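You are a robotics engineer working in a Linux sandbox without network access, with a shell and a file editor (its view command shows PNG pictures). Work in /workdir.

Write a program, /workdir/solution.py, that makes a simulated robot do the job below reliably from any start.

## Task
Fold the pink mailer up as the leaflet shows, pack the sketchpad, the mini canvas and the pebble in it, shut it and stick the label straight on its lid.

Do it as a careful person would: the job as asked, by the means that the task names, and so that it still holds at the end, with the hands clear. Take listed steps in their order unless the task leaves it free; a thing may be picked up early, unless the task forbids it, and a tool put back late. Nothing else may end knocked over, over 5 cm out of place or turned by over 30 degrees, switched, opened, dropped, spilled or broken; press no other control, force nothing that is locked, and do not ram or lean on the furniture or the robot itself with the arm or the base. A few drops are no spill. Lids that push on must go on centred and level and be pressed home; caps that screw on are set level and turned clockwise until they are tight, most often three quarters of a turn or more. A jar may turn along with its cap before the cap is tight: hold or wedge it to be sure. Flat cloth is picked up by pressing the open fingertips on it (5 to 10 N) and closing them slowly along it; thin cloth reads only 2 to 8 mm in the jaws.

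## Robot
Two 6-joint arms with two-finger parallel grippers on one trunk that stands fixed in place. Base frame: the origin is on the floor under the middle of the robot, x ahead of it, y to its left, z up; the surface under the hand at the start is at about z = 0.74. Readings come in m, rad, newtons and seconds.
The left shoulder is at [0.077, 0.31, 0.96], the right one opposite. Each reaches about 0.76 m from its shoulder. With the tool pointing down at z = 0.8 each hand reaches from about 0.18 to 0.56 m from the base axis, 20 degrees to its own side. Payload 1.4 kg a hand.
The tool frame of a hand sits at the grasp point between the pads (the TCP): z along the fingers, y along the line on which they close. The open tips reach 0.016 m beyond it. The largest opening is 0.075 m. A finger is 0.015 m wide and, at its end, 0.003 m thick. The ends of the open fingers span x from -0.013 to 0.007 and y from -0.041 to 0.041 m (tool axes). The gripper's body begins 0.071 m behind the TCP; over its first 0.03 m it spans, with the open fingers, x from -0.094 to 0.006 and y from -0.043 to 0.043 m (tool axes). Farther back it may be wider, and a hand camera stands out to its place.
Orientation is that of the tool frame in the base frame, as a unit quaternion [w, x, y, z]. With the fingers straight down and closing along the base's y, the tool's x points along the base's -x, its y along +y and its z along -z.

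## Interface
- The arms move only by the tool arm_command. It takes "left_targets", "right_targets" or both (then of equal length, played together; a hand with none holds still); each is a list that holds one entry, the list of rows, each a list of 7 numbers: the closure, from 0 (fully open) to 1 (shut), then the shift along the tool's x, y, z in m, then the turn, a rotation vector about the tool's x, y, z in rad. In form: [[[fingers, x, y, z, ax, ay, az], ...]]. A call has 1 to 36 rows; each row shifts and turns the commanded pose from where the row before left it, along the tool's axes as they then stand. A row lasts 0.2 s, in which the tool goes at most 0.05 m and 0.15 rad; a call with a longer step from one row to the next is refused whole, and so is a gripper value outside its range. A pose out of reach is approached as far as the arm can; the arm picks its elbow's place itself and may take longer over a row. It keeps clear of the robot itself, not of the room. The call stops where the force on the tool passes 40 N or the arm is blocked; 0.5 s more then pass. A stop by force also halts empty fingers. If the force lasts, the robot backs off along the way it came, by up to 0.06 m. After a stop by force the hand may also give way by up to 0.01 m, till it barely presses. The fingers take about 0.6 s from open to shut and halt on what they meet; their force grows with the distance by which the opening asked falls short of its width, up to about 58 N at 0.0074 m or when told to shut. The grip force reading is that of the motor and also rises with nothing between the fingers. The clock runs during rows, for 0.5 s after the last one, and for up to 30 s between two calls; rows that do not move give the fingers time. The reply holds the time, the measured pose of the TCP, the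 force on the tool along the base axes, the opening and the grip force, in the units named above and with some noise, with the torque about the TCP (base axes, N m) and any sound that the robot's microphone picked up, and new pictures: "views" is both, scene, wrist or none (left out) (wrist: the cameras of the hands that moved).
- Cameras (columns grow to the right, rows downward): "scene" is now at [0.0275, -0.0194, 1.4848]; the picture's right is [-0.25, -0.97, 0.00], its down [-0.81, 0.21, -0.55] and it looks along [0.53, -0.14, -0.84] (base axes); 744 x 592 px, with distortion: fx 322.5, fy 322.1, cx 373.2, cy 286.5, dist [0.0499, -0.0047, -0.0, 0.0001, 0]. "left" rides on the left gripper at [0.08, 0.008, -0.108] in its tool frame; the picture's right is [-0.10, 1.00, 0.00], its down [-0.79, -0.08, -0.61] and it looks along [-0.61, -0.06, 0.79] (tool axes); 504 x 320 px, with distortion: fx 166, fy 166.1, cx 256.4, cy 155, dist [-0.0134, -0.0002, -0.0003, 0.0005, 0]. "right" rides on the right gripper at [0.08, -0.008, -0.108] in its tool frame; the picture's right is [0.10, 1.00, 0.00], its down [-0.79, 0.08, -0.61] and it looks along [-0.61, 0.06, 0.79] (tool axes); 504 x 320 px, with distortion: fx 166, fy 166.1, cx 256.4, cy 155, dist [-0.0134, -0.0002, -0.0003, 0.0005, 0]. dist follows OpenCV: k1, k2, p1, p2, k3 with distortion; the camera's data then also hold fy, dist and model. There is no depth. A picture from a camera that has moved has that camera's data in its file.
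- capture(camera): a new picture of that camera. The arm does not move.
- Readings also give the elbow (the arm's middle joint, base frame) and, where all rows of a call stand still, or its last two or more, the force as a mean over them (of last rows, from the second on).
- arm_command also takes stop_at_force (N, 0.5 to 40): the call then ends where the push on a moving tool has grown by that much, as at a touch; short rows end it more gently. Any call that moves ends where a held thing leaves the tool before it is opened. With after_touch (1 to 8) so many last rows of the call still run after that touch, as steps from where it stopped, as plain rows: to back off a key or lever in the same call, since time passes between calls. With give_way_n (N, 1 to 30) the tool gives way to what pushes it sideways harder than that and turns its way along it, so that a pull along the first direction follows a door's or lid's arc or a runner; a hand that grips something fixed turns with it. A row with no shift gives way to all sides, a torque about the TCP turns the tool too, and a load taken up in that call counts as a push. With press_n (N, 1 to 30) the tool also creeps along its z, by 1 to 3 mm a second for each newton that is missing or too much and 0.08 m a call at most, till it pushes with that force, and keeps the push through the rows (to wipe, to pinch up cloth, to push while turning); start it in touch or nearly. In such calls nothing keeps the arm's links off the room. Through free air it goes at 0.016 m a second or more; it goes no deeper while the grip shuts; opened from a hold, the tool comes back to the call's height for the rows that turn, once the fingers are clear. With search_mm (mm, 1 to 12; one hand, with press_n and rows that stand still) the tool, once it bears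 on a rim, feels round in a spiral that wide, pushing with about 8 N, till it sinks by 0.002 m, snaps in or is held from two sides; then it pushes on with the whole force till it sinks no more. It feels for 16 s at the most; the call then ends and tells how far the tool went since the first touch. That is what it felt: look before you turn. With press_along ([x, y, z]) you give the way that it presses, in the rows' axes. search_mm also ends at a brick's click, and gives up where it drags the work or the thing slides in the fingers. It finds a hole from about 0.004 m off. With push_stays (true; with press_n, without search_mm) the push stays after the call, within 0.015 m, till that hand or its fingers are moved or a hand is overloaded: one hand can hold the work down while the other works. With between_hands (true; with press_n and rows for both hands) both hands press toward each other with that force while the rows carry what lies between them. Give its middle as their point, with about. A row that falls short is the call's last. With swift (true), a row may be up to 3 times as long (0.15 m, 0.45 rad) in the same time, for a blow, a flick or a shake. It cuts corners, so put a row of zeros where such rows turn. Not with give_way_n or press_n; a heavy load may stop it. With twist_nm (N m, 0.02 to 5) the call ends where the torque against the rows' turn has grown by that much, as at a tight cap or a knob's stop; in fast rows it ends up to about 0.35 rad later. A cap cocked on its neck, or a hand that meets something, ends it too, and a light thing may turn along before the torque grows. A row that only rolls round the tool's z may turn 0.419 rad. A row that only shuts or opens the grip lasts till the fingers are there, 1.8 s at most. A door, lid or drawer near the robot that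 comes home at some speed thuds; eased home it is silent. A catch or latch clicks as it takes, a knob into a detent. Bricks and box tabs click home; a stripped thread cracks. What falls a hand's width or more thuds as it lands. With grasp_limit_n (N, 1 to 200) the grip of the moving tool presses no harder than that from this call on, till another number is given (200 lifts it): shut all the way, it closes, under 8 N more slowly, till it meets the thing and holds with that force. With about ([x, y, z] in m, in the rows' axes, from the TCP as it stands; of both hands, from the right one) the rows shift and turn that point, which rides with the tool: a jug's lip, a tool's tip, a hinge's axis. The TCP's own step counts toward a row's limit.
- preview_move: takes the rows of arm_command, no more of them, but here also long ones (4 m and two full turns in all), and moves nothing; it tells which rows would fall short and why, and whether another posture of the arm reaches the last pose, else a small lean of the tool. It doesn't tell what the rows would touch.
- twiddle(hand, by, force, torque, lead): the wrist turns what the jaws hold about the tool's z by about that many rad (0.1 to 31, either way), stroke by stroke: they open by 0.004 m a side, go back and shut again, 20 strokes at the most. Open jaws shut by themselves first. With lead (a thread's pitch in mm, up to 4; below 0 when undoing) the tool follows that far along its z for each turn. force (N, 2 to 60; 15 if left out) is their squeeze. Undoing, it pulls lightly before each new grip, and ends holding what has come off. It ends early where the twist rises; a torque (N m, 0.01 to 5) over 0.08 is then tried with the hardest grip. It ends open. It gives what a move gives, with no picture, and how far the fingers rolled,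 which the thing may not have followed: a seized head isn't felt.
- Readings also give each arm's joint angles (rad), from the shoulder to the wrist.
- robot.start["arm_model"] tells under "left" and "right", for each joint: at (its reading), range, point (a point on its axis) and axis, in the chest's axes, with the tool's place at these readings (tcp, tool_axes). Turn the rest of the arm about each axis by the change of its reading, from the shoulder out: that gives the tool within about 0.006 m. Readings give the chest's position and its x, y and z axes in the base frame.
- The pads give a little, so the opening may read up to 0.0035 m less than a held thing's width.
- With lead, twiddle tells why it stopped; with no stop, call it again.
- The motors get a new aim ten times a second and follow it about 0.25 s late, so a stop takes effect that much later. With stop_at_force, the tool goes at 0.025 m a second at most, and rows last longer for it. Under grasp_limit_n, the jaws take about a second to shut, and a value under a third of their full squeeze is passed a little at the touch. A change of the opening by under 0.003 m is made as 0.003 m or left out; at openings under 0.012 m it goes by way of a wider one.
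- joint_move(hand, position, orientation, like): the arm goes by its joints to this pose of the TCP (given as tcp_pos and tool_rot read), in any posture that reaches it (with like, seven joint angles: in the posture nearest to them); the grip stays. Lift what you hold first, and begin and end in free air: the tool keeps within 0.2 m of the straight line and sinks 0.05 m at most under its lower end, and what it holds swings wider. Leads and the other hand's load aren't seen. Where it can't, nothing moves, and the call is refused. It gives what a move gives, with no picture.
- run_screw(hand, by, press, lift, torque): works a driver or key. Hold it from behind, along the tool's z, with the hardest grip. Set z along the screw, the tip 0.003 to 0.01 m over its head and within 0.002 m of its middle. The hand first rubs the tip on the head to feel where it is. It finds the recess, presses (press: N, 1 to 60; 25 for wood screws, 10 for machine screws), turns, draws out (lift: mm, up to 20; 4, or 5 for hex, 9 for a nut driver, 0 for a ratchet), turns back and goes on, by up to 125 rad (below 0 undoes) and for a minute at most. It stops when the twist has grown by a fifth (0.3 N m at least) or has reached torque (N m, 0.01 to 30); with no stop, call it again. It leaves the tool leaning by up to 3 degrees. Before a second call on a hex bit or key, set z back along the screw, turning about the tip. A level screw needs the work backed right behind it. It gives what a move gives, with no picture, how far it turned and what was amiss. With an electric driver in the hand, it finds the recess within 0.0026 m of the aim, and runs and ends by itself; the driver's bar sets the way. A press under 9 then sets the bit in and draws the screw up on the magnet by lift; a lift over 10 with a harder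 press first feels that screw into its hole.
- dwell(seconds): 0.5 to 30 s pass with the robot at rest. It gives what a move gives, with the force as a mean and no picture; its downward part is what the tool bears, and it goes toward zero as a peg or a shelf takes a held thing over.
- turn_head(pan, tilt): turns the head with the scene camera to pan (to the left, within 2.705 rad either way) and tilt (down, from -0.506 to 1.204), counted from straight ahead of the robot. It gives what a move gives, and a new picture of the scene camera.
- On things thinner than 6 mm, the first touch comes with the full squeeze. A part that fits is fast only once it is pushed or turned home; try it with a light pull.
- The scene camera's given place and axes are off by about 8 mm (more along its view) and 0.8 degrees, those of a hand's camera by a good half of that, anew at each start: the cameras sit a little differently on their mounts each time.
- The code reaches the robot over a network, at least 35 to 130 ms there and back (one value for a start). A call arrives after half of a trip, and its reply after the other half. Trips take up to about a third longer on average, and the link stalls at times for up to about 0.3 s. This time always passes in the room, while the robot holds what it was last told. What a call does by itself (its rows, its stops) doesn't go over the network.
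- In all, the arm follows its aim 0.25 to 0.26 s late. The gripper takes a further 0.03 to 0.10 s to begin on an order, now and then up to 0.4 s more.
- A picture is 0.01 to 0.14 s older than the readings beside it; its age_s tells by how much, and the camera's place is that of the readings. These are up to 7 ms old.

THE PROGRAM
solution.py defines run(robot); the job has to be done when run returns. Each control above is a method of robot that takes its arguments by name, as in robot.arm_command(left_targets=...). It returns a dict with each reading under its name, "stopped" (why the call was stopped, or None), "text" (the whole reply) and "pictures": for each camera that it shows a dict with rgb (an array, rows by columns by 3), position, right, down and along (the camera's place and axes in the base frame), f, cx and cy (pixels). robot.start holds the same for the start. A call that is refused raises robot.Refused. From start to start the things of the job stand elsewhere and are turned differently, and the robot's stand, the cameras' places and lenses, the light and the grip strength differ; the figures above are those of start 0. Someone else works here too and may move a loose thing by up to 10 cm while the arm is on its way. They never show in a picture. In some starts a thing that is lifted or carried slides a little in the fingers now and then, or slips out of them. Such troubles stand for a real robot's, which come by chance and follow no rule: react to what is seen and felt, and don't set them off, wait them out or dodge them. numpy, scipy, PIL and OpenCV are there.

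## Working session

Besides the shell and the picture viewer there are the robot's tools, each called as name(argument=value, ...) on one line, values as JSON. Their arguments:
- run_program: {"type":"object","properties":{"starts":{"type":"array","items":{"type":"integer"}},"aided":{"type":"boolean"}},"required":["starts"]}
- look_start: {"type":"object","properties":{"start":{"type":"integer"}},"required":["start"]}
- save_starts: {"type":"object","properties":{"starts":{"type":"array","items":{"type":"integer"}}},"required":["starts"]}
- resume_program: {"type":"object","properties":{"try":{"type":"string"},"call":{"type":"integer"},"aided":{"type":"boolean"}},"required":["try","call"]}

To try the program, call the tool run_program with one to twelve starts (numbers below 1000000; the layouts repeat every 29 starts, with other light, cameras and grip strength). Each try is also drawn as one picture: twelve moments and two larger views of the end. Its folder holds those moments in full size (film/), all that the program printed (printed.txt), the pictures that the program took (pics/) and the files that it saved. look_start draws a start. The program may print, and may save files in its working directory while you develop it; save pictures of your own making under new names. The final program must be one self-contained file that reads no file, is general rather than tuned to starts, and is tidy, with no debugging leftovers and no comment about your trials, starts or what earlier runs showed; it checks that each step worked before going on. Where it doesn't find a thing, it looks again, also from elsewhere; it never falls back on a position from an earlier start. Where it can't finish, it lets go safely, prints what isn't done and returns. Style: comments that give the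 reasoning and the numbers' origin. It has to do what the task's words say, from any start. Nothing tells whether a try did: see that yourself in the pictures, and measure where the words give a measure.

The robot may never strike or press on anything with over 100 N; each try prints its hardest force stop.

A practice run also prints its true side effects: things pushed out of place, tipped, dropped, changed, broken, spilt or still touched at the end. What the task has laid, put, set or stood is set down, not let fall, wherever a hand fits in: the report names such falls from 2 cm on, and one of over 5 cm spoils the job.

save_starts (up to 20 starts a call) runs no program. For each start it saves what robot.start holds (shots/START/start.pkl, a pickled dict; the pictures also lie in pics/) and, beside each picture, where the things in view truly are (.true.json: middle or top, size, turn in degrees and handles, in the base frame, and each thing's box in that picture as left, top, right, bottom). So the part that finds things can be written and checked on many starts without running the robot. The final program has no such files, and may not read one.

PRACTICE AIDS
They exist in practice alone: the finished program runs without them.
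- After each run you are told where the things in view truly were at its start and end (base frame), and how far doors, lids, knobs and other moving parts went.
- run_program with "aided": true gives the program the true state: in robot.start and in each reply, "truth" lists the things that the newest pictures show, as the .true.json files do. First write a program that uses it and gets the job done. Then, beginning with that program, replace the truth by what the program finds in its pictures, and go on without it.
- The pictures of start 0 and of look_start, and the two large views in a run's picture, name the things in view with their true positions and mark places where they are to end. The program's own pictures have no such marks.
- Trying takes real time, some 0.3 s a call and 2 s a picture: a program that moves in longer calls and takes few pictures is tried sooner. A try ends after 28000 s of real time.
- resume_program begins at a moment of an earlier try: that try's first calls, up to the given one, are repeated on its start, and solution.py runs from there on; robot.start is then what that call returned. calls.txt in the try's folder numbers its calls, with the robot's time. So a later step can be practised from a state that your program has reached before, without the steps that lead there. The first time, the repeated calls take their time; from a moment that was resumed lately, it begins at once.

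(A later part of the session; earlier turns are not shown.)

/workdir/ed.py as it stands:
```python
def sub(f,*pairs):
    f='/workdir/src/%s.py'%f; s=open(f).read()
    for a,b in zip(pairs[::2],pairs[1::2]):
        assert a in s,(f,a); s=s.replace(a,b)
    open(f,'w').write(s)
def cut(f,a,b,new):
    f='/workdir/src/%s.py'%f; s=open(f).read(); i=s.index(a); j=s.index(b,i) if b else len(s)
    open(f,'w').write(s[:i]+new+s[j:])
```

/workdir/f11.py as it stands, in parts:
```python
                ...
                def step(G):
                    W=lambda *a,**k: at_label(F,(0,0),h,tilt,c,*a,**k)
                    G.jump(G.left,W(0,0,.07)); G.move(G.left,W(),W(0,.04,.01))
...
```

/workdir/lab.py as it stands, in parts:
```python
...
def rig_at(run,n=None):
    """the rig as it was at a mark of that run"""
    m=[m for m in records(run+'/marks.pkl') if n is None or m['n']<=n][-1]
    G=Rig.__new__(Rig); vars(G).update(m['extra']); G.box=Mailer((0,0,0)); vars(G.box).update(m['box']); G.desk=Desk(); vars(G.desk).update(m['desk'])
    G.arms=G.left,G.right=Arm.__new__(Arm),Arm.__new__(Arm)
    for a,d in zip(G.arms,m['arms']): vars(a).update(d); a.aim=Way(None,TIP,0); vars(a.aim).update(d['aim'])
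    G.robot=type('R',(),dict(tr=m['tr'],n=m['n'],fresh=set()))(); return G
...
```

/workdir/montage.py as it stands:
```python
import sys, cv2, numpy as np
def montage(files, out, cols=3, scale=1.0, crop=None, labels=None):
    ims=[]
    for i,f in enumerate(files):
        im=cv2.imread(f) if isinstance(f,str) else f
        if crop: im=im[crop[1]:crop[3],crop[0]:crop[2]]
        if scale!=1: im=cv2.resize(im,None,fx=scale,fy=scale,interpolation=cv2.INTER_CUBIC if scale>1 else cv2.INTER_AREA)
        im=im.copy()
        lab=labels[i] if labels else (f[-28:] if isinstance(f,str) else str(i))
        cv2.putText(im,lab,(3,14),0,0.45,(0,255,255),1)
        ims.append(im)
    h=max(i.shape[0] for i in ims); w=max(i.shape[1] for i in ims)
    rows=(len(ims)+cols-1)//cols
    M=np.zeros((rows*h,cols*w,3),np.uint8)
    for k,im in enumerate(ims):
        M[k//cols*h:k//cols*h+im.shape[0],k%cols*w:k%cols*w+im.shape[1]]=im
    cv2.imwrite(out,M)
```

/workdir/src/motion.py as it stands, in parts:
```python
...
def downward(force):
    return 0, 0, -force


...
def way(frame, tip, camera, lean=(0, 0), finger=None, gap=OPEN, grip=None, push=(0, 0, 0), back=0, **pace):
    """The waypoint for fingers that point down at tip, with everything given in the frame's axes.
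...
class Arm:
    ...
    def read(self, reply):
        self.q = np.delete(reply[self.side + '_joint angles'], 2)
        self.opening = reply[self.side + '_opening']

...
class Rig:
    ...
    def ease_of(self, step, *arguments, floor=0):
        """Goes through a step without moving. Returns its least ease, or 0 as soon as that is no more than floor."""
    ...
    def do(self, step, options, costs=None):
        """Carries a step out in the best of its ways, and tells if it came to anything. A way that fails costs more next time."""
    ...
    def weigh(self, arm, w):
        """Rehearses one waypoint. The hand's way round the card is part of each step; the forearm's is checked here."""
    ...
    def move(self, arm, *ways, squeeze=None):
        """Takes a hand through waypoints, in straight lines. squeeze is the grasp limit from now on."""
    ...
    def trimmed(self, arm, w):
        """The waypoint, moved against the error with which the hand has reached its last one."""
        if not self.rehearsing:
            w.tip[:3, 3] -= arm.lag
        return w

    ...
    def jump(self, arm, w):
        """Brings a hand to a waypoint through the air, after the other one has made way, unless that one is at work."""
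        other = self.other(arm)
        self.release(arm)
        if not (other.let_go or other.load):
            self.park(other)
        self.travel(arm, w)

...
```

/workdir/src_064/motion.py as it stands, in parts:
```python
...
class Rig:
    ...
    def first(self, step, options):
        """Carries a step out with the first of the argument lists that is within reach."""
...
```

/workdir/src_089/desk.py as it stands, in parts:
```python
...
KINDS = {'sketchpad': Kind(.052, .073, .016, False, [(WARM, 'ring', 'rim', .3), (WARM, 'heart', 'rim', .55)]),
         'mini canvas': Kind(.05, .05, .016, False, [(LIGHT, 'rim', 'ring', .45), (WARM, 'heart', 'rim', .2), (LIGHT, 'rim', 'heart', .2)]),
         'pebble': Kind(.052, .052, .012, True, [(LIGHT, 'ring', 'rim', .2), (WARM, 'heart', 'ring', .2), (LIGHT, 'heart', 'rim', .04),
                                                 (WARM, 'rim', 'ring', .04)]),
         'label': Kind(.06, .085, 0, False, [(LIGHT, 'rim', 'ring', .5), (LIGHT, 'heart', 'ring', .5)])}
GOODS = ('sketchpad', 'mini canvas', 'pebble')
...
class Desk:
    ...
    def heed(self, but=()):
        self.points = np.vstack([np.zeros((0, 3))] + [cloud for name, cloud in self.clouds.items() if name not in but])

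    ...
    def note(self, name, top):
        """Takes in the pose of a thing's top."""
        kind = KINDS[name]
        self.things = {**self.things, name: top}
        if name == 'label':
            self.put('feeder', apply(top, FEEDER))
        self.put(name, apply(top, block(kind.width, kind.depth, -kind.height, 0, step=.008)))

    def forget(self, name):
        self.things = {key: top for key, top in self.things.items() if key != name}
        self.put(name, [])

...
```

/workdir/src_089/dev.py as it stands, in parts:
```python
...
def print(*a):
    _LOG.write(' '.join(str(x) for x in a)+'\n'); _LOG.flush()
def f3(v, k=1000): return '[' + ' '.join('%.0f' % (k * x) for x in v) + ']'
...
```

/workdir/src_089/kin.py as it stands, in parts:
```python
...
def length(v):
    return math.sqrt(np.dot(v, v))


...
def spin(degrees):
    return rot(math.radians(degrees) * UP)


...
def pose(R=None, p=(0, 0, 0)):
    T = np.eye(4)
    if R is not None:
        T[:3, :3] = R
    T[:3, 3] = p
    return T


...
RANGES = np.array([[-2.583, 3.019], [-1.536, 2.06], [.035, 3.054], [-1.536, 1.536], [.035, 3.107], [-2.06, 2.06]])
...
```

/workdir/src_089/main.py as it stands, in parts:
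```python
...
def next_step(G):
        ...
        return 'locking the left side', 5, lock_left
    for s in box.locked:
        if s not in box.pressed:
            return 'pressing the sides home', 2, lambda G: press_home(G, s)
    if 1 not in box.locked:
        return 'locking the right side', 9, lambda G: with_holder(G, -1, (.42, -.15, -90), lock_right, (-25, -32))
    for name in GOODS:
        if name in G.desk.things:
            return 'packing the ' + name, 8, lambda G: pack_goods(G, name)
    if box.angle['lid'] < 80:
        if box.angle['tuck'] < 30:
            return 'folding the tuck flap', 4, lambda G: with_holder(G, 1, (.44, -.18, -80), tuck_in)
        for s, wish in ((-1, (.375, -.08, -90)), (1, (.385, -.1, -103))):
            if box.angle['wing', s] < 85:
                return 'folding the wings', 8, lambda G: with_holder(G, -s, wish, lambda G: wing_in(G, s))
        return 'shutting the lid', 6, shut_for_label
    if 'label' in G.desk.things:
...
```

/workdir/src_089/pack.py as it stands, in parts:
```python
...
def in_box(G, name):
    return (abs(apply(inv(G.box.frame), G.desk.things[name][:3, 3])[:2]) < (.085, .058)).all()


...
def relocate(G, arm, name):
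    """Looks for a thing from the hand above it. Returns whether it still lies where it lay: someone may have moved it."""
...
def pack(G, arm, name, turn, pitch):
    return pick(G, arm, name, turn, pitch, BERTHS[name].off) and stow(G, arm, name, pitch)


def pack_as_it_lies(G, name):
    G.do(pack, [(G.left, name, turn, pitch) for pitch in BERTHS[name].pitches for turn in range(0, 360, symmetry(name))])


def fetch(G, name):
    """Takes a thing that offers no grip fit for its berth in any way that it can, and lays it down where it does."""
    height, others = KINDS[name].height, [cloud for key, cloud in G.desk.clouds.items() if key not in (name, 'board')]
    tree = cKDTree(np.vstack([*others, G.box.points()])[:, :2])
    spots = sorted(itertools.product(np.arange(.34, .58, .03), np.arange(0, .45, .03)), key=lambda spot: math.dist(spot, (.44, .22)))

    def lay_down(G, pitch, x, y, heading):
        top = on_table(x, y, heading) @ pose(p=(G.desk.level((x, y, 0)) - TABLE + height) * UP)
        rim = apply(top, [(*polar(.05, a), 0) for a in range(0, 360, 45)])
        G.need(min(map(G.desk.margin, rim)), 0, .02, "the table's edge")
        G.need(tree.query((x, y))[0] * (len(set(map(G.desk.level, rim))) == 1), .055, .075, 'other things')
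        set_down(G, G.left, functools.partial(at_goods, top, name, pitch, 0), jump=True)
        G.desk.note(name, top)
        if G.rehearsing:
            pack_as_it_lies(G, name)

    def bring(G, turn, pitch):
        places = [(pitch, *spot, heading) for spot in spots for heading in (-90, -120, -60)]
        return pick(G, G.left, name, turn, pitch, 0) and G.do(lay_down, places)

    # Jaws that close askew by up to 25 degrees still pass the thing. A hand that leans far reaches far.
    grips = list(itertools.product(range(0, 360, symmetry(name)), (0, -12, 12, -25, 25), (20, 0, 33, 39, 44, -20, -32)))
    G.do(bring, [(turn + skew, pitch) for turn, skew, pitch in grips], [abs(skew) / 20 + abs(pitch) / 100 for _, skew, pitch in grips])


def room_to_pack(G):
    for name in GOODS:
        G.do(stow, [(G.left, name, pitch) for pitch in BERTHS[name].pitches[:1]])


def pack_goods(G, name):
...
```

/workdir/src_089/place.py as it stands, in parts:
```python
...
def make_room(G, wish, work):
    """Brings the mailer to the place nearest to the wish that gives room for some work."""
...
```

```bash
cd /workdir && cat > e.py <<'E'
from ed import *
sub('pack','''def room_to_pack(G):''','''def rake(G, name):
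    """Draws a thing that lies beyond every grip 7 cm nearer, and turns it, with the shut fingers laid over its far edge.

    With the camera to one side the hand can lean by over 50 degrees, and so reaches 5 cm farther than for a grip.
    """
    def draw(G, turn, camera, pitch, twist):
        def drawn(share):
            return G.desk.things[name] @ pose(spin(turn)) @ pose(spin(share * twist), (0, -.07 * share, 0))

        def W(share, up, **pace):
            edge = (KINDS[name].width if turn % 180 else KINDS[name].depth) / 2
            return way(drawn(share), [0, edge + .016, up - .009], (camera, 0, 0), (0, 12 * share - pitch), gap=0, **pace)

        G.jump(G.left, W(0, .04, wait=1))
        if not relocate(G, G.left, name):
            return False
        G.desk.heed(but=(name, 'board'))
        G.move(G.left, W(0, 0, speed=.04), *[W(share, 0, push=downward(2), speed=.04) for share in (0, .5, 1)], W(1, .05, wait=1))
        G.desk.note(name, drawn(1) @ pose(spin(-turn)))
        relocate(G, G.left, name)
        if G.rehearsing:
            fetch(G, name)

    G.do(draw, itertools.product(range(0, 360, 90), (1, -1), (56, 50, 44), (40, -40, 0)))


def room_to_pack(G):''','''    else:
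        fetch(G, name)''','''    else:
        # Where the thing itself can't be got at, its neighbours have to make way first.
        things = G.desk.things
        near = [key for key in GOODS if key in things and 0 < length(things[key][:3, 3] - things[name][:3, 3]) < .13]
        remedies = [(fetch, name), (rake, name), *[(fetch, key) for key in near]]
        remedy, thing = next((pair for pair in remedies if G.ease_of(*pair)), remedies[0])
        remedy(G, thing)''')
sub('main',"'packing the ' + name, 8,","'packing the ' + name, 12,")
E
python3 e.py && sed -i 's/remedy, thing = next((pair for pair in remedies if G.ease_of(\*pair)), remedies\[0\])/remedy, thing = next((each for each in remedies if G.ease_of(*each)), remedies[0])/' src/pack.py && ./mk.py say=0 && cat > t41.py <<'E'
from lab import *
import time
G=rig_at('/workdir/runs/089_start21',282); a=G.left
for k in range(3):
    t=time.time(); print('rake %.2f'%G.ease_of(rake,'sketchpad'),G.why,round(time.time()-t,1))
    if k<2: G.desk.forget(GOODS[k+1])
E
python3 t41.py; cat dryall.sh
```

```text
built 3056
rake 0.00 out of reach 0.1
rake 0.00 out of reach 0.1
rake 0.00 out of reach 0.1
#!/bin/bash
# dryall.sh [starts]: dry runs, one line each
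cd /workdir; S=${@:-$(seq 0 19)}
echo $S | tr ' ' '\n' | xargs -P2 -I{} sh -c 'OMP_NUM_THREADS=1 OPENBLAS_NUM_THREADS=1 timeout 500 python3 dry.py {}'
for i in $S; do echo "$i: $(grep '^==' dry/$i/log.txt | tail -1 | cut -d'|' -f2 | cut -d'[' -f1) drags $(grep -c '^> drag\|^> carry' dry/$i/log.txt) routes $(grep -c ^ROUTE dry/$i/log.txt) minease $(grep -o 'ease [0-9.]* .*' dry/$i/log.txt | sort | head -1 | cut -c6-) | $(grep -v '^ \.\|^>\|^==\|^ROUTE' dry/$i/log.txt | tail -2 | tr '\n' ';' | cut -c1-130)"; done
```

```bash
cd /workdir && cat > t41.py <<'E'
from lab import *
import time
G=rig_at('/workdir/runs/089_start21',282); a=G.left
G.desk.forget('mini canvas'); G.desk.forget('pebble'); name='sketchpad'
def one(G,w): G.desk.heed(but=('sketchpad','board')); G.weigh(a,w)
turn=270
for camera in (1,-1):
 for pitch in (60,56):
  for twist in (40,25):
    def drawn(share): return G.desk.things[name] @ pose(spin(turn)) @ pose(spin(share * twist), (0, -.07 * share, 0))
    def W(share, up, **pace): return way(drawn(share), [0, .026 + .016, up - .009], (camera, 0, 0), (0, 12 * share - pitch), gap=0, **pace)
    out=[]
    for w in (W(0,.04),W(0,0),W(0,0,push=downward(2)),W(.5,0,push=downward(2)),W(1,0,push=downward(2))):
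        e=G.ease_of(one,w); out.append('%.2f %s'%(e,G.why[:10] if e<1 else ''))
    print(camera,pitch,twist,out, f3(W(0,0).tip[:3,3]))
E
python3 t41.py
```

```text
1 60 40 ['1.00 ', '0.25 other thin', '0.25 other thin', '0.00 other thin', '0.00 a joint en'] [769 297 753]
1 60 25 ['1.00 ', '0.25 other thin', '0.25 other thin', '0.04 other thin', '0.00 a joint en'] [769 297 753]
1 56 40 ['1.00 ', '1.00 ', '1.00 ', '0.36 a joint en', '0.00 a joint en'] [769 297 753]
1 56 25 ['1.00 ', '1.00 ', '1.00 ', '0.66 other thin', '0.00 a joint en'] [769 297 753]
-1 60 40 ['0.48 out of rea', '0.03 other thin', '0.03 other thin', '0.00 out of rea', '0.00 out of rea'] [769 297 753]
-1 60 25 ['0.48 out of rea', '0.03 other thin', '0.03 other thin', '0.25 out of rea', '0.00 out of rea'] [769 297 753]
-1 56 40 ['0.11 out of rea', '0.00 out of rea', '0.00 out of rea', '0.00 out of rea', '0.00 out of rea'] [769 297 753]
-1 56 25 ['0.11 out of rea', '0.00 out of rea', '0.00 out of rea', '0.00 out of rea', '0.00 out of rea'] [769 297 753]
```

```bash
cd /workdir && cat > t41.py <<'E'
from lab import *
import time
G=rig_at('/workdir/runs/089_start21',282); a=G.left
G.desk.forget('mini canvas'); G.desk.forget('pebble'); name='sketchpad'
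def one(G,*ws):
    G.desk.heed(but=('sketchpad','board'))
    for w in ws: G.weigh(a,w)
turn=270; res=[]
for camera,pitch,twist,drop,pull,skew in itertools.product((1,-1),(58,55),(0,20,30,40),(0,6,12),(.05,.07),(0,-12)):
    def drawn(share): return G.desk.things[name] @ pose(spin(turn)) @ pose(spin(share * twist), (0, -pull * share, 0))
    def W(share, up, **pace): return way(drawn(share)@pose(spin(skew),[0, .026 + .016, up - .009]),[0,0,0] , (camera, 0, 0), (0, drop * share - pitch), gap=0, **pace)
    e=G.ease_of(one,W(0,.04),W(0,0),W(0,0,push=downward(2)),W(.5,0,push=downward(2)),W(1,0,push=downward(2)))
    if e: res.append((round(e,2),G.why[:12],camera,pitch,twist,drop,pull,skew))
for r in sorted(res,key=lambda r:(-r[4],-r[0])):
    if r[0]>.25: print(r)
w=W(1,0); print(np.round(RANGES,2).tolist())
E
python3 t41.py | head -50
```

```text
(np.float64(0.5), 'a joint ends', 1, 58, 30, 12, 0.05, -12)
(np.float64(0.39), 'a joint ends', 1, 55, 30, 12, 0.05, -12)
(np.float64(0.34), 'other things', -1, 58, 30, 12, 0.07, -12)
(0.33, 'out of reach', -1, 55, 30, 12, 0.07, -12)
(np.float64(0.32), 'other things', 1, 55, 30, 12, 0.07, -12)
(0.87, 'out of reach', 1, 58, 20, 12, 0.05, -12)
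(0.61, 'out of reach', 1, 55, 20, 12, 0.05, -12)
(0.61, 'out of reach', 1, 55, 20, 12, 0.07, -12)
(0.61, 'out of reach', -1, 55, 20, 12, 0.07, -12)
(np.float64(0.59), 'other things', -1, 55, 20, 6, 0.05, -12)
(np.float64(0.51), 'other things', 1, 55, 20, 6, 0.05, -12)
(np.float64(0.34), 'other things', -1, 58, 20, 12, 0.05, -12)
(np.float64(0.33), 'other things', -1, 58, 20, 12, 0.07, -12)
(0.26, 'out of reach', -1, 55, 20, 12, 0.05, -12)
(0.98, 'out of reach', 1, 55, 0, 12, 0.05, 0)
(0.87, 'out of reach', 1, 58, 0, 12, 0.05, -12)
(np.float64(0.78), 'other things', 1, 55, 0, 12, 0.07, 0)
(np.float64(0.67), 'other things', 1, 58, 0, 12, 0.05, 0)
(np.float64(0.65), 'other things', 1, 55, 0, 6, 0.05, 0)
(0.61, 'out of reach', 1, 55, 0, 6, 0.05, -12)
(0.61, 'out of reach', 1, 55, 0, 12, 0.05, -12)
(0.61, 'out of reach', 1, 55, 0, 12, 0.07, -12)
(0.61, 'out of reach', -1, 55, 0, 12, 0.05, -12)
(np.float64(0.48), 'other things', 1, 58, 0, 12, 0.07, -12)
(np.float64(0.4), 'other things', 1, 58, 0, 12, 0.07, 0)
(np.float64(0.38), 'other things', -1, 55, 0, 12, 0.07, -12)
(np.float64(0.34), 'other things', -1, 58, 0, 12, 0.05, -12)
(np.float64(0.32), 'other things', 1, 58, 0, 0, 0.05, -12)
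(np.float64(0.32), 'other things', 1, 58, 0, 6, 0.05, -12)
(np.float64(0.32), 'other things', 1, 55, 0, 0, 0.05, -12)
(np.float64(0.27), 'other things', -1, 55, 0, 6, 0.05, -12)
[[-2.58, 3.02], [-1.54, 2.06], [0.04, 3.05], [-1.54, 1.54], [0.04, 3.11], [-2.06, 2.06]]
```

```bash
cd /workdir && cat > e.py <<'E'
from ed import *
cut('pack','def rake(G, name):','def room_to_pack(G):','''def rake(G, name):
    """Draws a thing that lies beyond every grip nearer, with the shut fingers hooked over its far edge.

    With the camera to one side the hand can lean by over 50 degrees, and so reaches 5 cm farther than for a grip. A
    stroke of 8 cm that passes 17 mm beside the thing's middle brings it about 45 mm nearer and turns it by 50 degrees.
    """
    def draw(G, side, camera, pitch):
        def W(share, up, **pace):
            (_, y, z), cloud = G.desk.things[name][:3, 3], G.desk.clouds[name]
            edge = cloud[abs(cloud[:, 1] - y - side * .017) < .008, 0].max()
            return way(np.eye(4), [edge + .018 - .08 * share, y + side * .017, z - .009 + up], (0, camera, 0),
                       (12 * share - pitch, 0), gap=0, **pace)

        G.jump(G.left, W(0, .04, wait=1))
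        if not relocate(G, G.left, name):
            return False
        G.desk.heed(but=(name, 'board'))
        G.move(G.left, G.trimmed(G.left, W(0, 0, speed=.04, wait=1)))
        G.move(G.left, G.trimmed(G.left, W(1, 0, speed=.04)), W(1, .05, wait=1))
        G.desk.note(name, pose(p=[-.045, 0, 0]) @ G.desk.things[name] @ pose(spin(50 * side)))
        relocate(G, G.left, name)
        if G.rehearsing:
            fetch(G, name)

    G.do(draw, itertools.product((1, -1, 0), (1, -1), (56, 50, 44)))


''')
E
python3 e.py && ./mk.py say=0 && cat > t41.py <<'E'
from lab import *
import time
G=rig_at('/workdir/runs/089_start21',282); a=G.left
for k in range(3):
    t=time.time(); print('rake %.2f'%G.ease_of(rake,'sketchpad'),G.why,round(time.time()-t,1))
    if k<2: G.desk.forget(GOODS[k+1])
E
python3 t41.py; grep -n "^def rake" -B3 src/pack.py | head; grep -c "def room_to_pack" src/pack.py; sed -n '/    def trimmed(/,/    def clasp(/p' src/motion.py
```

```text
built 3057
rake 0.05 the table's edge 0.7
rake 0.40 the table's edge 0.8
rake 0.63 the table's edge 1.0
173-    G.do(bring, [(turn + skew, pitch) for turn, skew, pitch in grips], [abs(skew) / 20 + abs(pitch) / 100 for _, skew, pitch in grips])
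174-
175-
176:def rake(G, name):
1
    def trimmed(self, arm, w):
        """The waypoint, moved against the error with which the hand has reached its last one."""
        if not self.rehearsing:
            w.tip[:3, 3] -= arm.lag
        return w

    def clasp(self, arm, opening, squeeze=HARD):
```

```bash
cd /workdir && cat > e.py <<'E'
from ed import *
cut('pack','''        # Where the thing itself can't be got at''','''        remedy(G, thing)''','''@@@''')
s=open('src/pack.py').read()
i=s.index('@@@'); j=s.index('remedy(G, thing)',i)+len('remedy(G, thing)') if 'remedy(G, thing)' in s[i:] else i+3
s=s[:i]+'''        get_at(G, name)'''+s[j:]
s=s.replace('''def room_to_pack(G):''','''def get_at(G, name):
    """Fetches a thing. One that can't be gripped as it lies is raked nearer, for which its neighbours may have to make way."""
    def remedy(G, step, thing):
        step(G, thing)

    things = G.desk.things
    near = [key for key in GOODS if key in things and 0 < length(things[key][:3, 3] - things[name][:3, 3]) < .13]
    G.do(remedy, [(fetch, name), (rake, name), *[(fetch, key) for key in near]], [0, 3] + [4] * len(near))


def room_to_pack(G):''')
open('src/pack.py','w').write(s)
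E
python3 e.py && tail -32 src/pack.py && ./mk.py say=0 && time ./dryall.sh 21 23 && grep '^==\|^> \(bring\|draw\|remedy\|pack\|lay\)' dry/21/log.txt | sed -n '/packing/,/tuck/p' | cut -c1-130 | head -40
```

```text
        relocate(G, G.left, name)
        if G.rehearsing:
            fetch(G, name)

    G.do(draw, itertools.product((1, -1, 0), (1, -1), (56, 50, 44)))


def get_at(G, name):
    """Fetches a thing. One that can't be gripped as it lies is raked nearer, for which its neighbours may have to make way."""
    def remedy(G, step, thing):
        step(G, thing)

    things = G.desk.things
    near = [key for key in GOODS if key in things and 0 < length(things[key][:3, 3] - things[name][:3, 3]) < .13]
    G.do(remedy, [(fetch, name), (rake, name), *[(fetch, key) for key in near]], [0, 3] + [4] * len(near))


def room_to_pack(G):
    for name in GOODS:
        G.do(stow, [(G.left, name, pitch) for pitch in BERTHS[name].pitches[:1]])


def pack_goods(G, name):
    if not G.ease_of(room_to_pack, floor=.3):
        make_room(G, (.385, -.11, -125), room_to_pack)
    if G.ease_of(pack_as_it_lies, name, floor=.15):
        pack_as_it_lies(G, name)
    elif in_box(G, name):
        print(f'the {name} has fallen into the mailer, where the fingers have no room to take it again')
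        G.desk.forget(name)
    else:
        get_at(G, name)
built 3062
21:  call 265 t 601 real 214  drags 4 routes 0 minease 0.34 the table's edge  | packing the sketchpad: no room to remedy: other things;not done: stuck at packing the sketchpad;
23:  call 432 t 936 real 213  drags 12 routes 0 minease 0.04 the card meets things  | done;
== packing the sketchpad | call 225 t 476 real 21 [436 -150 -80]
> bring_there (0.425 -0.05 -98) 
> remedy fetch mini canvas ease 0.34 the table's edge 
> bring 115 39 ease 0.34 the table's edge 
> lay_down 39 0.43 0.36 -120 ease 0.34 the table's edge 
== packing the sketchpad | call 241 t 516 real 31 [423 -46 -98]
== looking round | call 241 t 516 real 48 [423 -46 -98]
== packing the sketchpad | call 245 t 525 real 48 [423 -46 -98]
== looking round | call 245 t 525 real 62 [423 -46 -98]
== packing the sketchpad | call 247 t 532 real 62 [423 -46 -98]
== looking round | call 247 t 532 real 76 [423 -46 -98]
== packing the sketchpad | call 249 t 540 real 76 [423 -46 -98]
== looking round | call 249 t 540 real 89 [423 -46 -98]
== packing the sketchpad | call 251 t 548 real 89 [423 -46 -98]
== looking round | call 251 t 548 real 103 [423 -46 -98]
== packing the sketchpad | call 253 t 555 real 103 [423 -46 -98]
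== looking round | call 253 t 555 real 120 [423 -46 -98]
== packing the sketchpad | call 255 t 563 real 120 [423 -46 -98]
== looking round | call 255 t 563 real 139 [423 -46 -98]
== packing the sketchpad | call 257 t 570 real 139 [423 -46 -98]
== looking round | call 257 t 570 real 160 [423 -46 -98]
== packing the sketchpad | call 259 t 578 real 160 [423 -46 -98]
== looking round | call 259 t 578 real 179 [423 -46 -98]
== packing the sketchpad | call 261 t 586 real 179 [423 -46 -98]
== looking round | call 261 t 586 real 194 [423 -46 -98]
== packing the sketchpad | call 263 t 593 real 195 [423 -46 -98]
== looking round | call 263 t 593 real 214 [423 -46 -98]
== packing the sketchpad | call 265 t 601 real 214 [423 -46 -98]
real	3m34.557s
user	7m2.854s
sys	0m0.222s
```

```bash
cd /workdir && cat > e.py <<'E'
s=open('src/pack.py').read()
i=s.index('def get_at(G'); j=s.index('def room_to_pack(G)')
s=s[:i]+s[j:]
i=s.index('def pack_goods(G, name):')
s=s[:i]+'''def pack_goods(G, name):
    later = [key for key in GOODS[GOODS.index(name) + 1:] if key in G.desk.things]
    if not G.ease_of(room_to_pack, floor=.3):
        make_room(G, (.385, -.11, -125), room_to_pack)
    if G.ease_of(pack_as_it_lies, name, floor=.15):
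        pack_as_it_lies(G, name)
    elif in_box(G, name):
        print(f'the {name} has fallen into the mailer, where the fingers have no room to take it again')
        G.desk.forget(name)
    elif later and not G.ease_of(fetch, name):
        pack_goods(G, later[0])          # the others may be in its way
    elif not G.ease_of(fetch, name) and G.ease_of(rake, name):
        rake(G, name)
    else:
        fetch(G, name)
'''
s=s.replace('''    elif later and not G.ease_of(fetch, name):
        pack_goods(G, later[0])          # the others may be in its way
    elif not G.ease_of(fetch, name) and G.ease_of(rake, name):
        rake(G, name)
    else:
        fetch(G, name)
''','''    elif G.ease_of(fetch, name):
        fetch(G, name)
    elif later:
        pack_goods(G, later[0])          # the other things may be in its way
    else:
        # As a last resort, fetch uses up the safety margins.
        (rake if G.ease_of(rake, name) else fetch)(G, name)
''')
open('src/pack.py','w').write(s)
E
python3 e.py && ./mk.py say=0 && time ./dryall.sh 21 && grep '^==\|^> \(bring\|draw\|remedy\|pack\|lay\)' dry/21/log.txt | sed -n '/packing/,/tuck/p' | cut -c1-130 | head -30
```

```text
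built 3058
21:  call 394 t 831 real 56  drags 4 routes 1 minease 0.22 other things  | done;
== packing the sketchpad | call 225 t 476 real 21 [436 -150 -80]
> bring_there (0.425 -0.05 -98) 
> bring 115 39 ease 0.34 the table's edge 
> lay_down 39 0.43 0.36 -120 ease 0.34 the table's edge 
== packing the sketchpad | call 241 t 516 real 23 [423 -46 -98]
> pack L mini canvas 0 35 
== packing the sketchpad | call 252 t 537 real 24 [423 -46 -98]
> bring 320 33 ease 0.34 other things 
> lay_down 33 0.43 0.36 -120 ease 0.34 other things 
== packing the sketchpad | call 262 t 559 real 29 [423 -46 -98]
> pack L pebble 40 17 
== packing the sketchpad | call 273 t 580 real 30 [423 -46 -98]
> draw 1 1 50 ease 0.34 the table's edge 
== packing the sketchpad | call 277 t 594 real 35 [423 -46 -98]
> bring 0 44 ease 0.34 the table's edge 
> lay_down 44 0.43 0.36 -120 ease 0.34 the table's edge 
== packing the sketchpad | call 287 t 614 real 36 [423 -46 -98]
> pack L sketchpad 0 30 
== folding the tuck flap | call 298 t 633 real 37 [423 -46 -98]
real	0m57.006s
user	0m56.834s
sys	0m0.128s
```

```bash
cd /workdir && ./mk.py say=0 lost=7 && rm -rf src_090 && cp -r src src_090
```

```text
built 3059
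```

run_program(starts=[108,137,110,139,107,109,111,112,113,114,115,59], aided=false)

```text
start 108: the program ran to its end; ended at 1142 s after 517 calls; force stops 0; side effects: none; picture: runs/091_start108/film.png
truly, at the start (base frame, m): pink mailer middle [0.448, -0.101, 0.741], turned -88.0 degrees; sketchpad middle [0.727, 0.288, 0.754], turned -168.0 degrees; pink mailer inside top [0.452, -0.101, 0.743], turned -88.0 degrees; mini canvas middle [0.656, 0.23, 0.754], turned 108.0 degrees; pebble middle [0.637, 0.307, 0.755], turned -76.0 degrees; label middle [0.52, 0.237, 0.821], turned 104.0 degrees; label feeder middle [0.481, 0.228, 0.783], turned 104.0 degrees; pink mailer left front ear middle [0.356, 0.013, 0.741], turned to -0.0 degrees (shut 90.0, open 0.0); pink mailer front wall middle [0.358, -0.104, 0.741], turned to 0.0 degrees (shut 90.0, open 0.0); pink mailer left inner wall middle [0.443, 0.093, 0.741], turned to 0.0 degrees (shut 90.0, open 0.0); pink mailer left outer wall middle [0.445, 0.024, 0.741], turned to -0.0 degrees (shut 90.0, open 0.0); pink mailer right front ear middle [0.362, -0.22, 0.741], turned to -0.0 degrees (shut 90.0, open 0.0); pink mailer left wall top middle [0.444, 0.059, 0.741], turned to 0.0 degrees (shut 90.0, open 0.0); small grey board middle [0.589, 0.254, 0.743], turned 104.0 degrees; pink mailer right outer wall middle [0.452, -0.226, 0.741], turned to -0.0 degrees (shut 90.0, open 0.0); pink mailer left back ear middle [0.534, 0.017, 0.741], turned to 0.0 degrees (shut 90.0, open 0.0)
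truly, at the end (base frame, m): label middle [0.426, -0.103, 0.804], turned 91.0 degrees; folded white t-shirt middle [0.487, -0.619, 0.771], turned -89.0 degrees; folded teal t-shirt middle [0.497, -0.615, 0.75], turned -91.0 degrees; pink mailer right wall top middle [0.418, -0.17, 0.805], turned to 88.7 degrees (shut 90.0, open 0.0); label feeder middle [0.485, 0.226, 0.783], turned 100.0 degrees; pink mailer right outer wall middle [0.417, -0.173, 0.773], turned to 89.6 degrees (shut 90.0, open 0.0); pink mailer right inner wall middle [0.418, -0.166, 0.774], turned to 90.7 degrees (shut 90.0, open 0.0)
truly, parts that move: pink mailer left front ear turns from 90 (shut) to 0 (open) degrees: -0 at the start, -0 to 166.2 on the way, 89.5 at the end; pink mailer front wall turns from 90 (shut) to 0 (open) degrees: 0 at the start, -0.7 to 92.3 on the way, 89.3 at the end; pink mailer left inner wall turns from 90 (shut) to 0 (open) degrees: 0 at the start, 0 to 108 on the way, 92.3 at the end; pink mailer left outer wall turns from 90 (shut) to 0 (open) degrees: -0 at the start, -0.4 to 90.4 on the way, 89.6 at the end; pink mailer right front ear turns from 90 (shut) to 0 (open) degrees: -0 at the start, -0 to 166.7 on the way, 89.5 at the end; pink mailer left wall top turns from 90 (shut) to 0 (open) degrees: 0 at the start, -0.2 to 105.7 on the way, 87 at the end; pink mailer right outer wall turns from 90 (shut) to 0 (open) degrees: -0 at the start, -0.1 to 90.4 on the way, 89.6 at the end; pink mailer left back ear turns from 90 (shut) to 0 (open) degrees: 0 at the start, 0 to 163.4 on the way, 89.5 at the end

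start 137: the program ran to its end; ended at 878 s after 375 calls; force stops 0; side effects: none; picture: runs/091_start137/film.png
truly, at the start (base frame, m): pink mailer middle [0.448, -0.101, 0.741], turned -88.0 degrees; sketchpad middle [0.727, 0.288, 0.754], turned -168.0 degrees; pink mailer inside top [0.452, -0.101, 0.743], turned -88.0 degrees; mini canvas middle [0.656, 0.23, 0.754], turned 108.0 degrees; pebble middle [0.637, 0.307, 0.755], turned -76.0 degrees; label middle [0.52, 0.237, 0.821], turned 104.0 degrees; pink mailer front wall middle [0.358, -0.104, 0.741], turned to 0.0 degrees (shut 90.0, open 0.0); label feeder middle [0.481, 0.228, 0.783], turned 104.0 degrees; pink mailer left front ear middle [0.356, 0.013, 0.741], turned to -0.0 degrees (shut 90.0, open 0.0); pink mailer right front ear middle [0.362, -0.22, 0.741], turned to -0.0 degrees (shut 90.0, open 0.0); pink mailer left outer wall middle [0.445, 0.024, 0.741], turned to -0.0 degrees (shut 90.0, open 0.0); pink mailer left inner wall middle [0.443, 0.093, 0.741], turned to 0.0 degrees (shut 90.0, open 0.0); pink mailer left wall top middle [0.444, 0.059, 0.741], turned to 0.0 degrees (shut 90.0, open 0.0); pink mailer right outer wall middle [0.452, -0.226, 0.741], turned to -0.0 degrees (shut 90.0, open 0.0); pink mailer back wall middle [0.539, -0.099, 0.741], turned to -0.0 degrees (shut 90.0, open 0.0); pink mailer right wall top middle [0.453, -0.261, 0.741], turned to 0.0 degrees (shut 90.0, open 0.0)
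truly, at the end (base frame, m): pink mailer middle [0.433, -0.054, 0.741], turned -96.0 degrees; sketchpad middle [0.727, 0.288, 0.754], turned -168.0 degrees; pink mailer inside top [0.437, -0.055, 0.743], turned -96.0 degrees; mini canvas middle [0.461, -0.087, 0.751], turned 173.0 degrees; pebble middle [0.576, 0.243, 0.755], turned -79.0 degrees; label middle [0.52, 0.237, 0.821], turned 104.0 degrees; folded white t-shirt middle [0.487, -0.619, 0.771], turned -89.0 degrees; folded teal t-shirt middle [0.497, -0.615, 0.75], turned -91.0 degrees; label feeder middle [0.481, 0.228, 0.783], turned 104.0 degrees; pink mailer right lid wing middle [0.482, -0.166, 0.863], turned to 0.3 degrees (shut 90.0, open 0.0); pink mailer right wall top middle [0.423, -0.144, 0.805], turned to 90.2 degrees (shut 90.0, open 0.0); pink mailer right outer wall middle [0.423, -0.147, 0.773], turned to 89.6 degrees (shut 90.0, open 0.0)
truly, parts that move: pink mailer front wall turns from 90 (shut) to 0 (open) degrees: 0 at the start, -0.2 to 92.3 on the way, 89.8 at the end; pink mailer left front ear turns from 90 (shut) to 0 (open) degrees: -0 at the start, -0 to 166.4 on the way, 89.5 at the end; pink mailer right front ear turns from 90 (shut) to 0 (open) degrees: -0 at the start, -0 to 167.1 on the way, 89.5 at the end; pink mailer left outer wall turns from 90 (shut) to 0 (open) degrees: -0 at the start, -0.1 to 90.4 on the way, 89.6 at the end; pink mailer left inner wall turns from 90 (shut) to 0 (open) degrees: 0 at the start, 0 to 108.1 on the way, 91.1 at the end; pink mailer left wall top turns from 90 (shut) to 0 (open) degrees: 0 at the start, -0.8 to 100.3 on the way, 88.2 at the end; pink mailer right outer wall turns from 90 (shut) to 0 (open) degrees: -0 at the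 start, -0.3 to 90 on the way, 89.6 at the end; pink mailer back wall turns from 90 (shut) to 0 (open) degrees: -0 at the start, -0.3 to 92.3 on the way, 89.4 at the end

start 110: the program ran to its end; ended at 1753 s after 750 calls; force stops 1, the hardest at 40 N; side effects: none; picture: runs/091_start110/film.png
truly, at the start (base frame, m): pink mailer middle [0.461, -0.325, 0.741], turned -116.0 degrees; sketchpad middle [0.581, 0.195, 0.754], turned -144.0 degrees; pink mailer inside top [0.465, -0.327, 0.743], turned -116.0 degrees; mini canvas middle [0.542, 0.112, 0.754], turned 133.0 degrees; pebble middle [0.492, 0.175, 0.755], turned -51.0 degrees; label middle [0.415, 0.062, 0.821], turned 129.0 degrees; pink mailer front wall middle [0.38, -0.286, 0.741], turned to 0.0 degrees (shut 90.0, open 0.0); pink mailer left front ear middle [0.432, -0.182, 0.741], turned to -0.0 degrees (shut 90.0, open 0.0); pink mailer right front ear middle [0.33, -0.39, 0.741], turned to -0.0 degrees (shut 90.0, open 0.0); pink mailer left outer wall middle [0.516, -0.213, 0.741], turned to -0.0 degrees (shut 90.0, open 0.0); pink mailer left wall top middle [0.531, -0.182, 0.741], turned to 0.0 degrees (shut 90.0, open 0.0); pink mailer right outer wall middle [0.406, -0.438, 0.741], turned to -0.0 degrees (shut 90.0, open 0.0); label feeder middle [0.383, 0.037, 0.783], turned 129.0 degrees; pink mailer left inner wall middle [0.546, -0.151, 0.741], turned to 0.0 degrees (shut 90.0, open 0.0); pink mailer right wall top middle [0.391, -0.469, 0.741], turned to 0.0 degrees (shut 90.0, open 0.0); pink mailer back wall middle [0.542, -0.365, 0.741], turned to -0.0 degrees (shut 90.0, open 0.0)
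truly, at the end (base frame, m): pink mailer middle [0.388, -0.181, 0.741], turned -95.0 degrees; label middle [0.387, -0.195, 0.804], turned 84.0 degrees; pink mailer right wall top middle [0.38, -0.271, 0.805], turned to 87.0 degrees (shut 90.0, open 0.0); pink mailer right outer wall middle [0.38, -0.274, 0.773], turned to 89.6 degrees (shut 90.0, open 0.0); pink mailer right inner wall middle [0.38, -0.267, 0.774], turned to 92.3 degrees (shut 90.0, open 0.0); pink mailer right lid wing middle [0.382, -0.263, 0.779], turned to 89.9 degrees (shut 90.0, open 0.0); pink mailer front wall middle [0.328, -0.176, 0.773], turned to 89.3 degrees (shut 90.0, open 0.0); pink mailer lid middle [0.388, -0.181, 0.802], turned to 91.5 degrees (shut 90.0, open 0.0); folded white t-shirt middle [0.437, -0.77, 0.771], turned -89.0 degrees; folded teal t-shirt middle [0.447, -0.766, 0.75], turned -91.0 degrees; pink mailer back wall middle [0.446, -0.186, 0.773], turned to 90.8 degrees (shut 90.0, open 0.0)
truly, parts that move: pink mailer front wall turns from 90 (shut) to 0 (open) degrees: 0 at the start, -1.7 to 92.3 on the way, 89.3 at the end; pink mailer left front ear turns from 90 (shut) to 0 (open) degrees: -0 at the start, -0 to 166 on the way, 89.5 at the end; pink mailer right front ear turns from 90 (shut) to 0 (open) degrees: -0 at the start, -0 to 167.1 on the way, 89.5 at the end; pink mailer left outer wall turns from 90 (shut) to 0 (open) degrees: -0 at the start, -0.2 to 90.4 on the way, 89.6 at the end; pink mailer left wall top turns from 90 (shut) to 0 (open) degrees: 0 at the start, -0.3 to 98.1 on the way, 82.1 at the end; pink mailer right outer wall turns from 90 (shut) to 0 (open) degrees: -0 at the start, -0.1 to 90.2 on the way, 89.6 at the end; pink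 mailer left inner wall turns from 90 (shut) to 0 (open) degrees: 0 at the start, 0 to 110.2 on the way, 97.2 at the end; pink mailer right wall top turns from 90 (shut) to 0 (open) degrees: 0 at the start, -0.7 to 99.3 on the way, 87 at the end

start 139: the program ran to its end; ended at 1192 s after 530 calls; force stops 0; side effects: none; picture: runs/091_start139/film.png
truly, at the start (base frame, m): pink mailer middle [0.461, -0.325, 0.741], turned -116.0 degrees; sketchpad middle [0.581, 0.195, 0.754], turned -144.0 degrees; pink mailer inside top [0.465, -0.327, 0.743], turned -116.0 degrees; mini canvas middle [0.542, 0.112, 0.754], turned 133.0 degrees; pebble middle [0.492, 0.175, 0.755], turned -51.0 degrees; label middle [0.415, 0.062, 0.821], turned 129.0 degrees; pink mailer front wall middle [0.38, -0.286, 0.741], turned to 0.0 degrees (shut 90.0, open 0.0); pink mailer left front ear middle [0.432, -0.182, 0.741], turned to -0.0 degrees (shut 90.0, open 0.0); pink mailer right front ear middle [0.33, -0.39, 0.741], turned to -0.0 degrees (shut 90.0, open 0.0); pink mailer left outer wall middle [0.516, -0.213, 0.741], turned to -0.0 degrees (shut 90.0, open 0.0); pink mailer left wall top middle [0.531, -0.182, 0.741], turned to 0.0 degrees (shut 90.0, open 0.0); pink mailer right outer wall middle [0.406, -0.438, 0.741], turned to -0.0 degrees (shut 90.0, open 0.0); label feeder middle [0.383, 0.037, 0.783], turned 129.0 degrees; pink mailer left inner wall middle [0.546, -0.151, 0.741], turned to 0.0 degrees (shut 90.0, open 0.0); pink mailer right wall top middle [0.391, -0.469, 0.741], turned to 0.0 degrees (shut 90.0, open 0.0); pink mailer back wall middle [0.542, -0.365, 0.741], turned to -0.0 degrees (shut 90.0, open 0.0)
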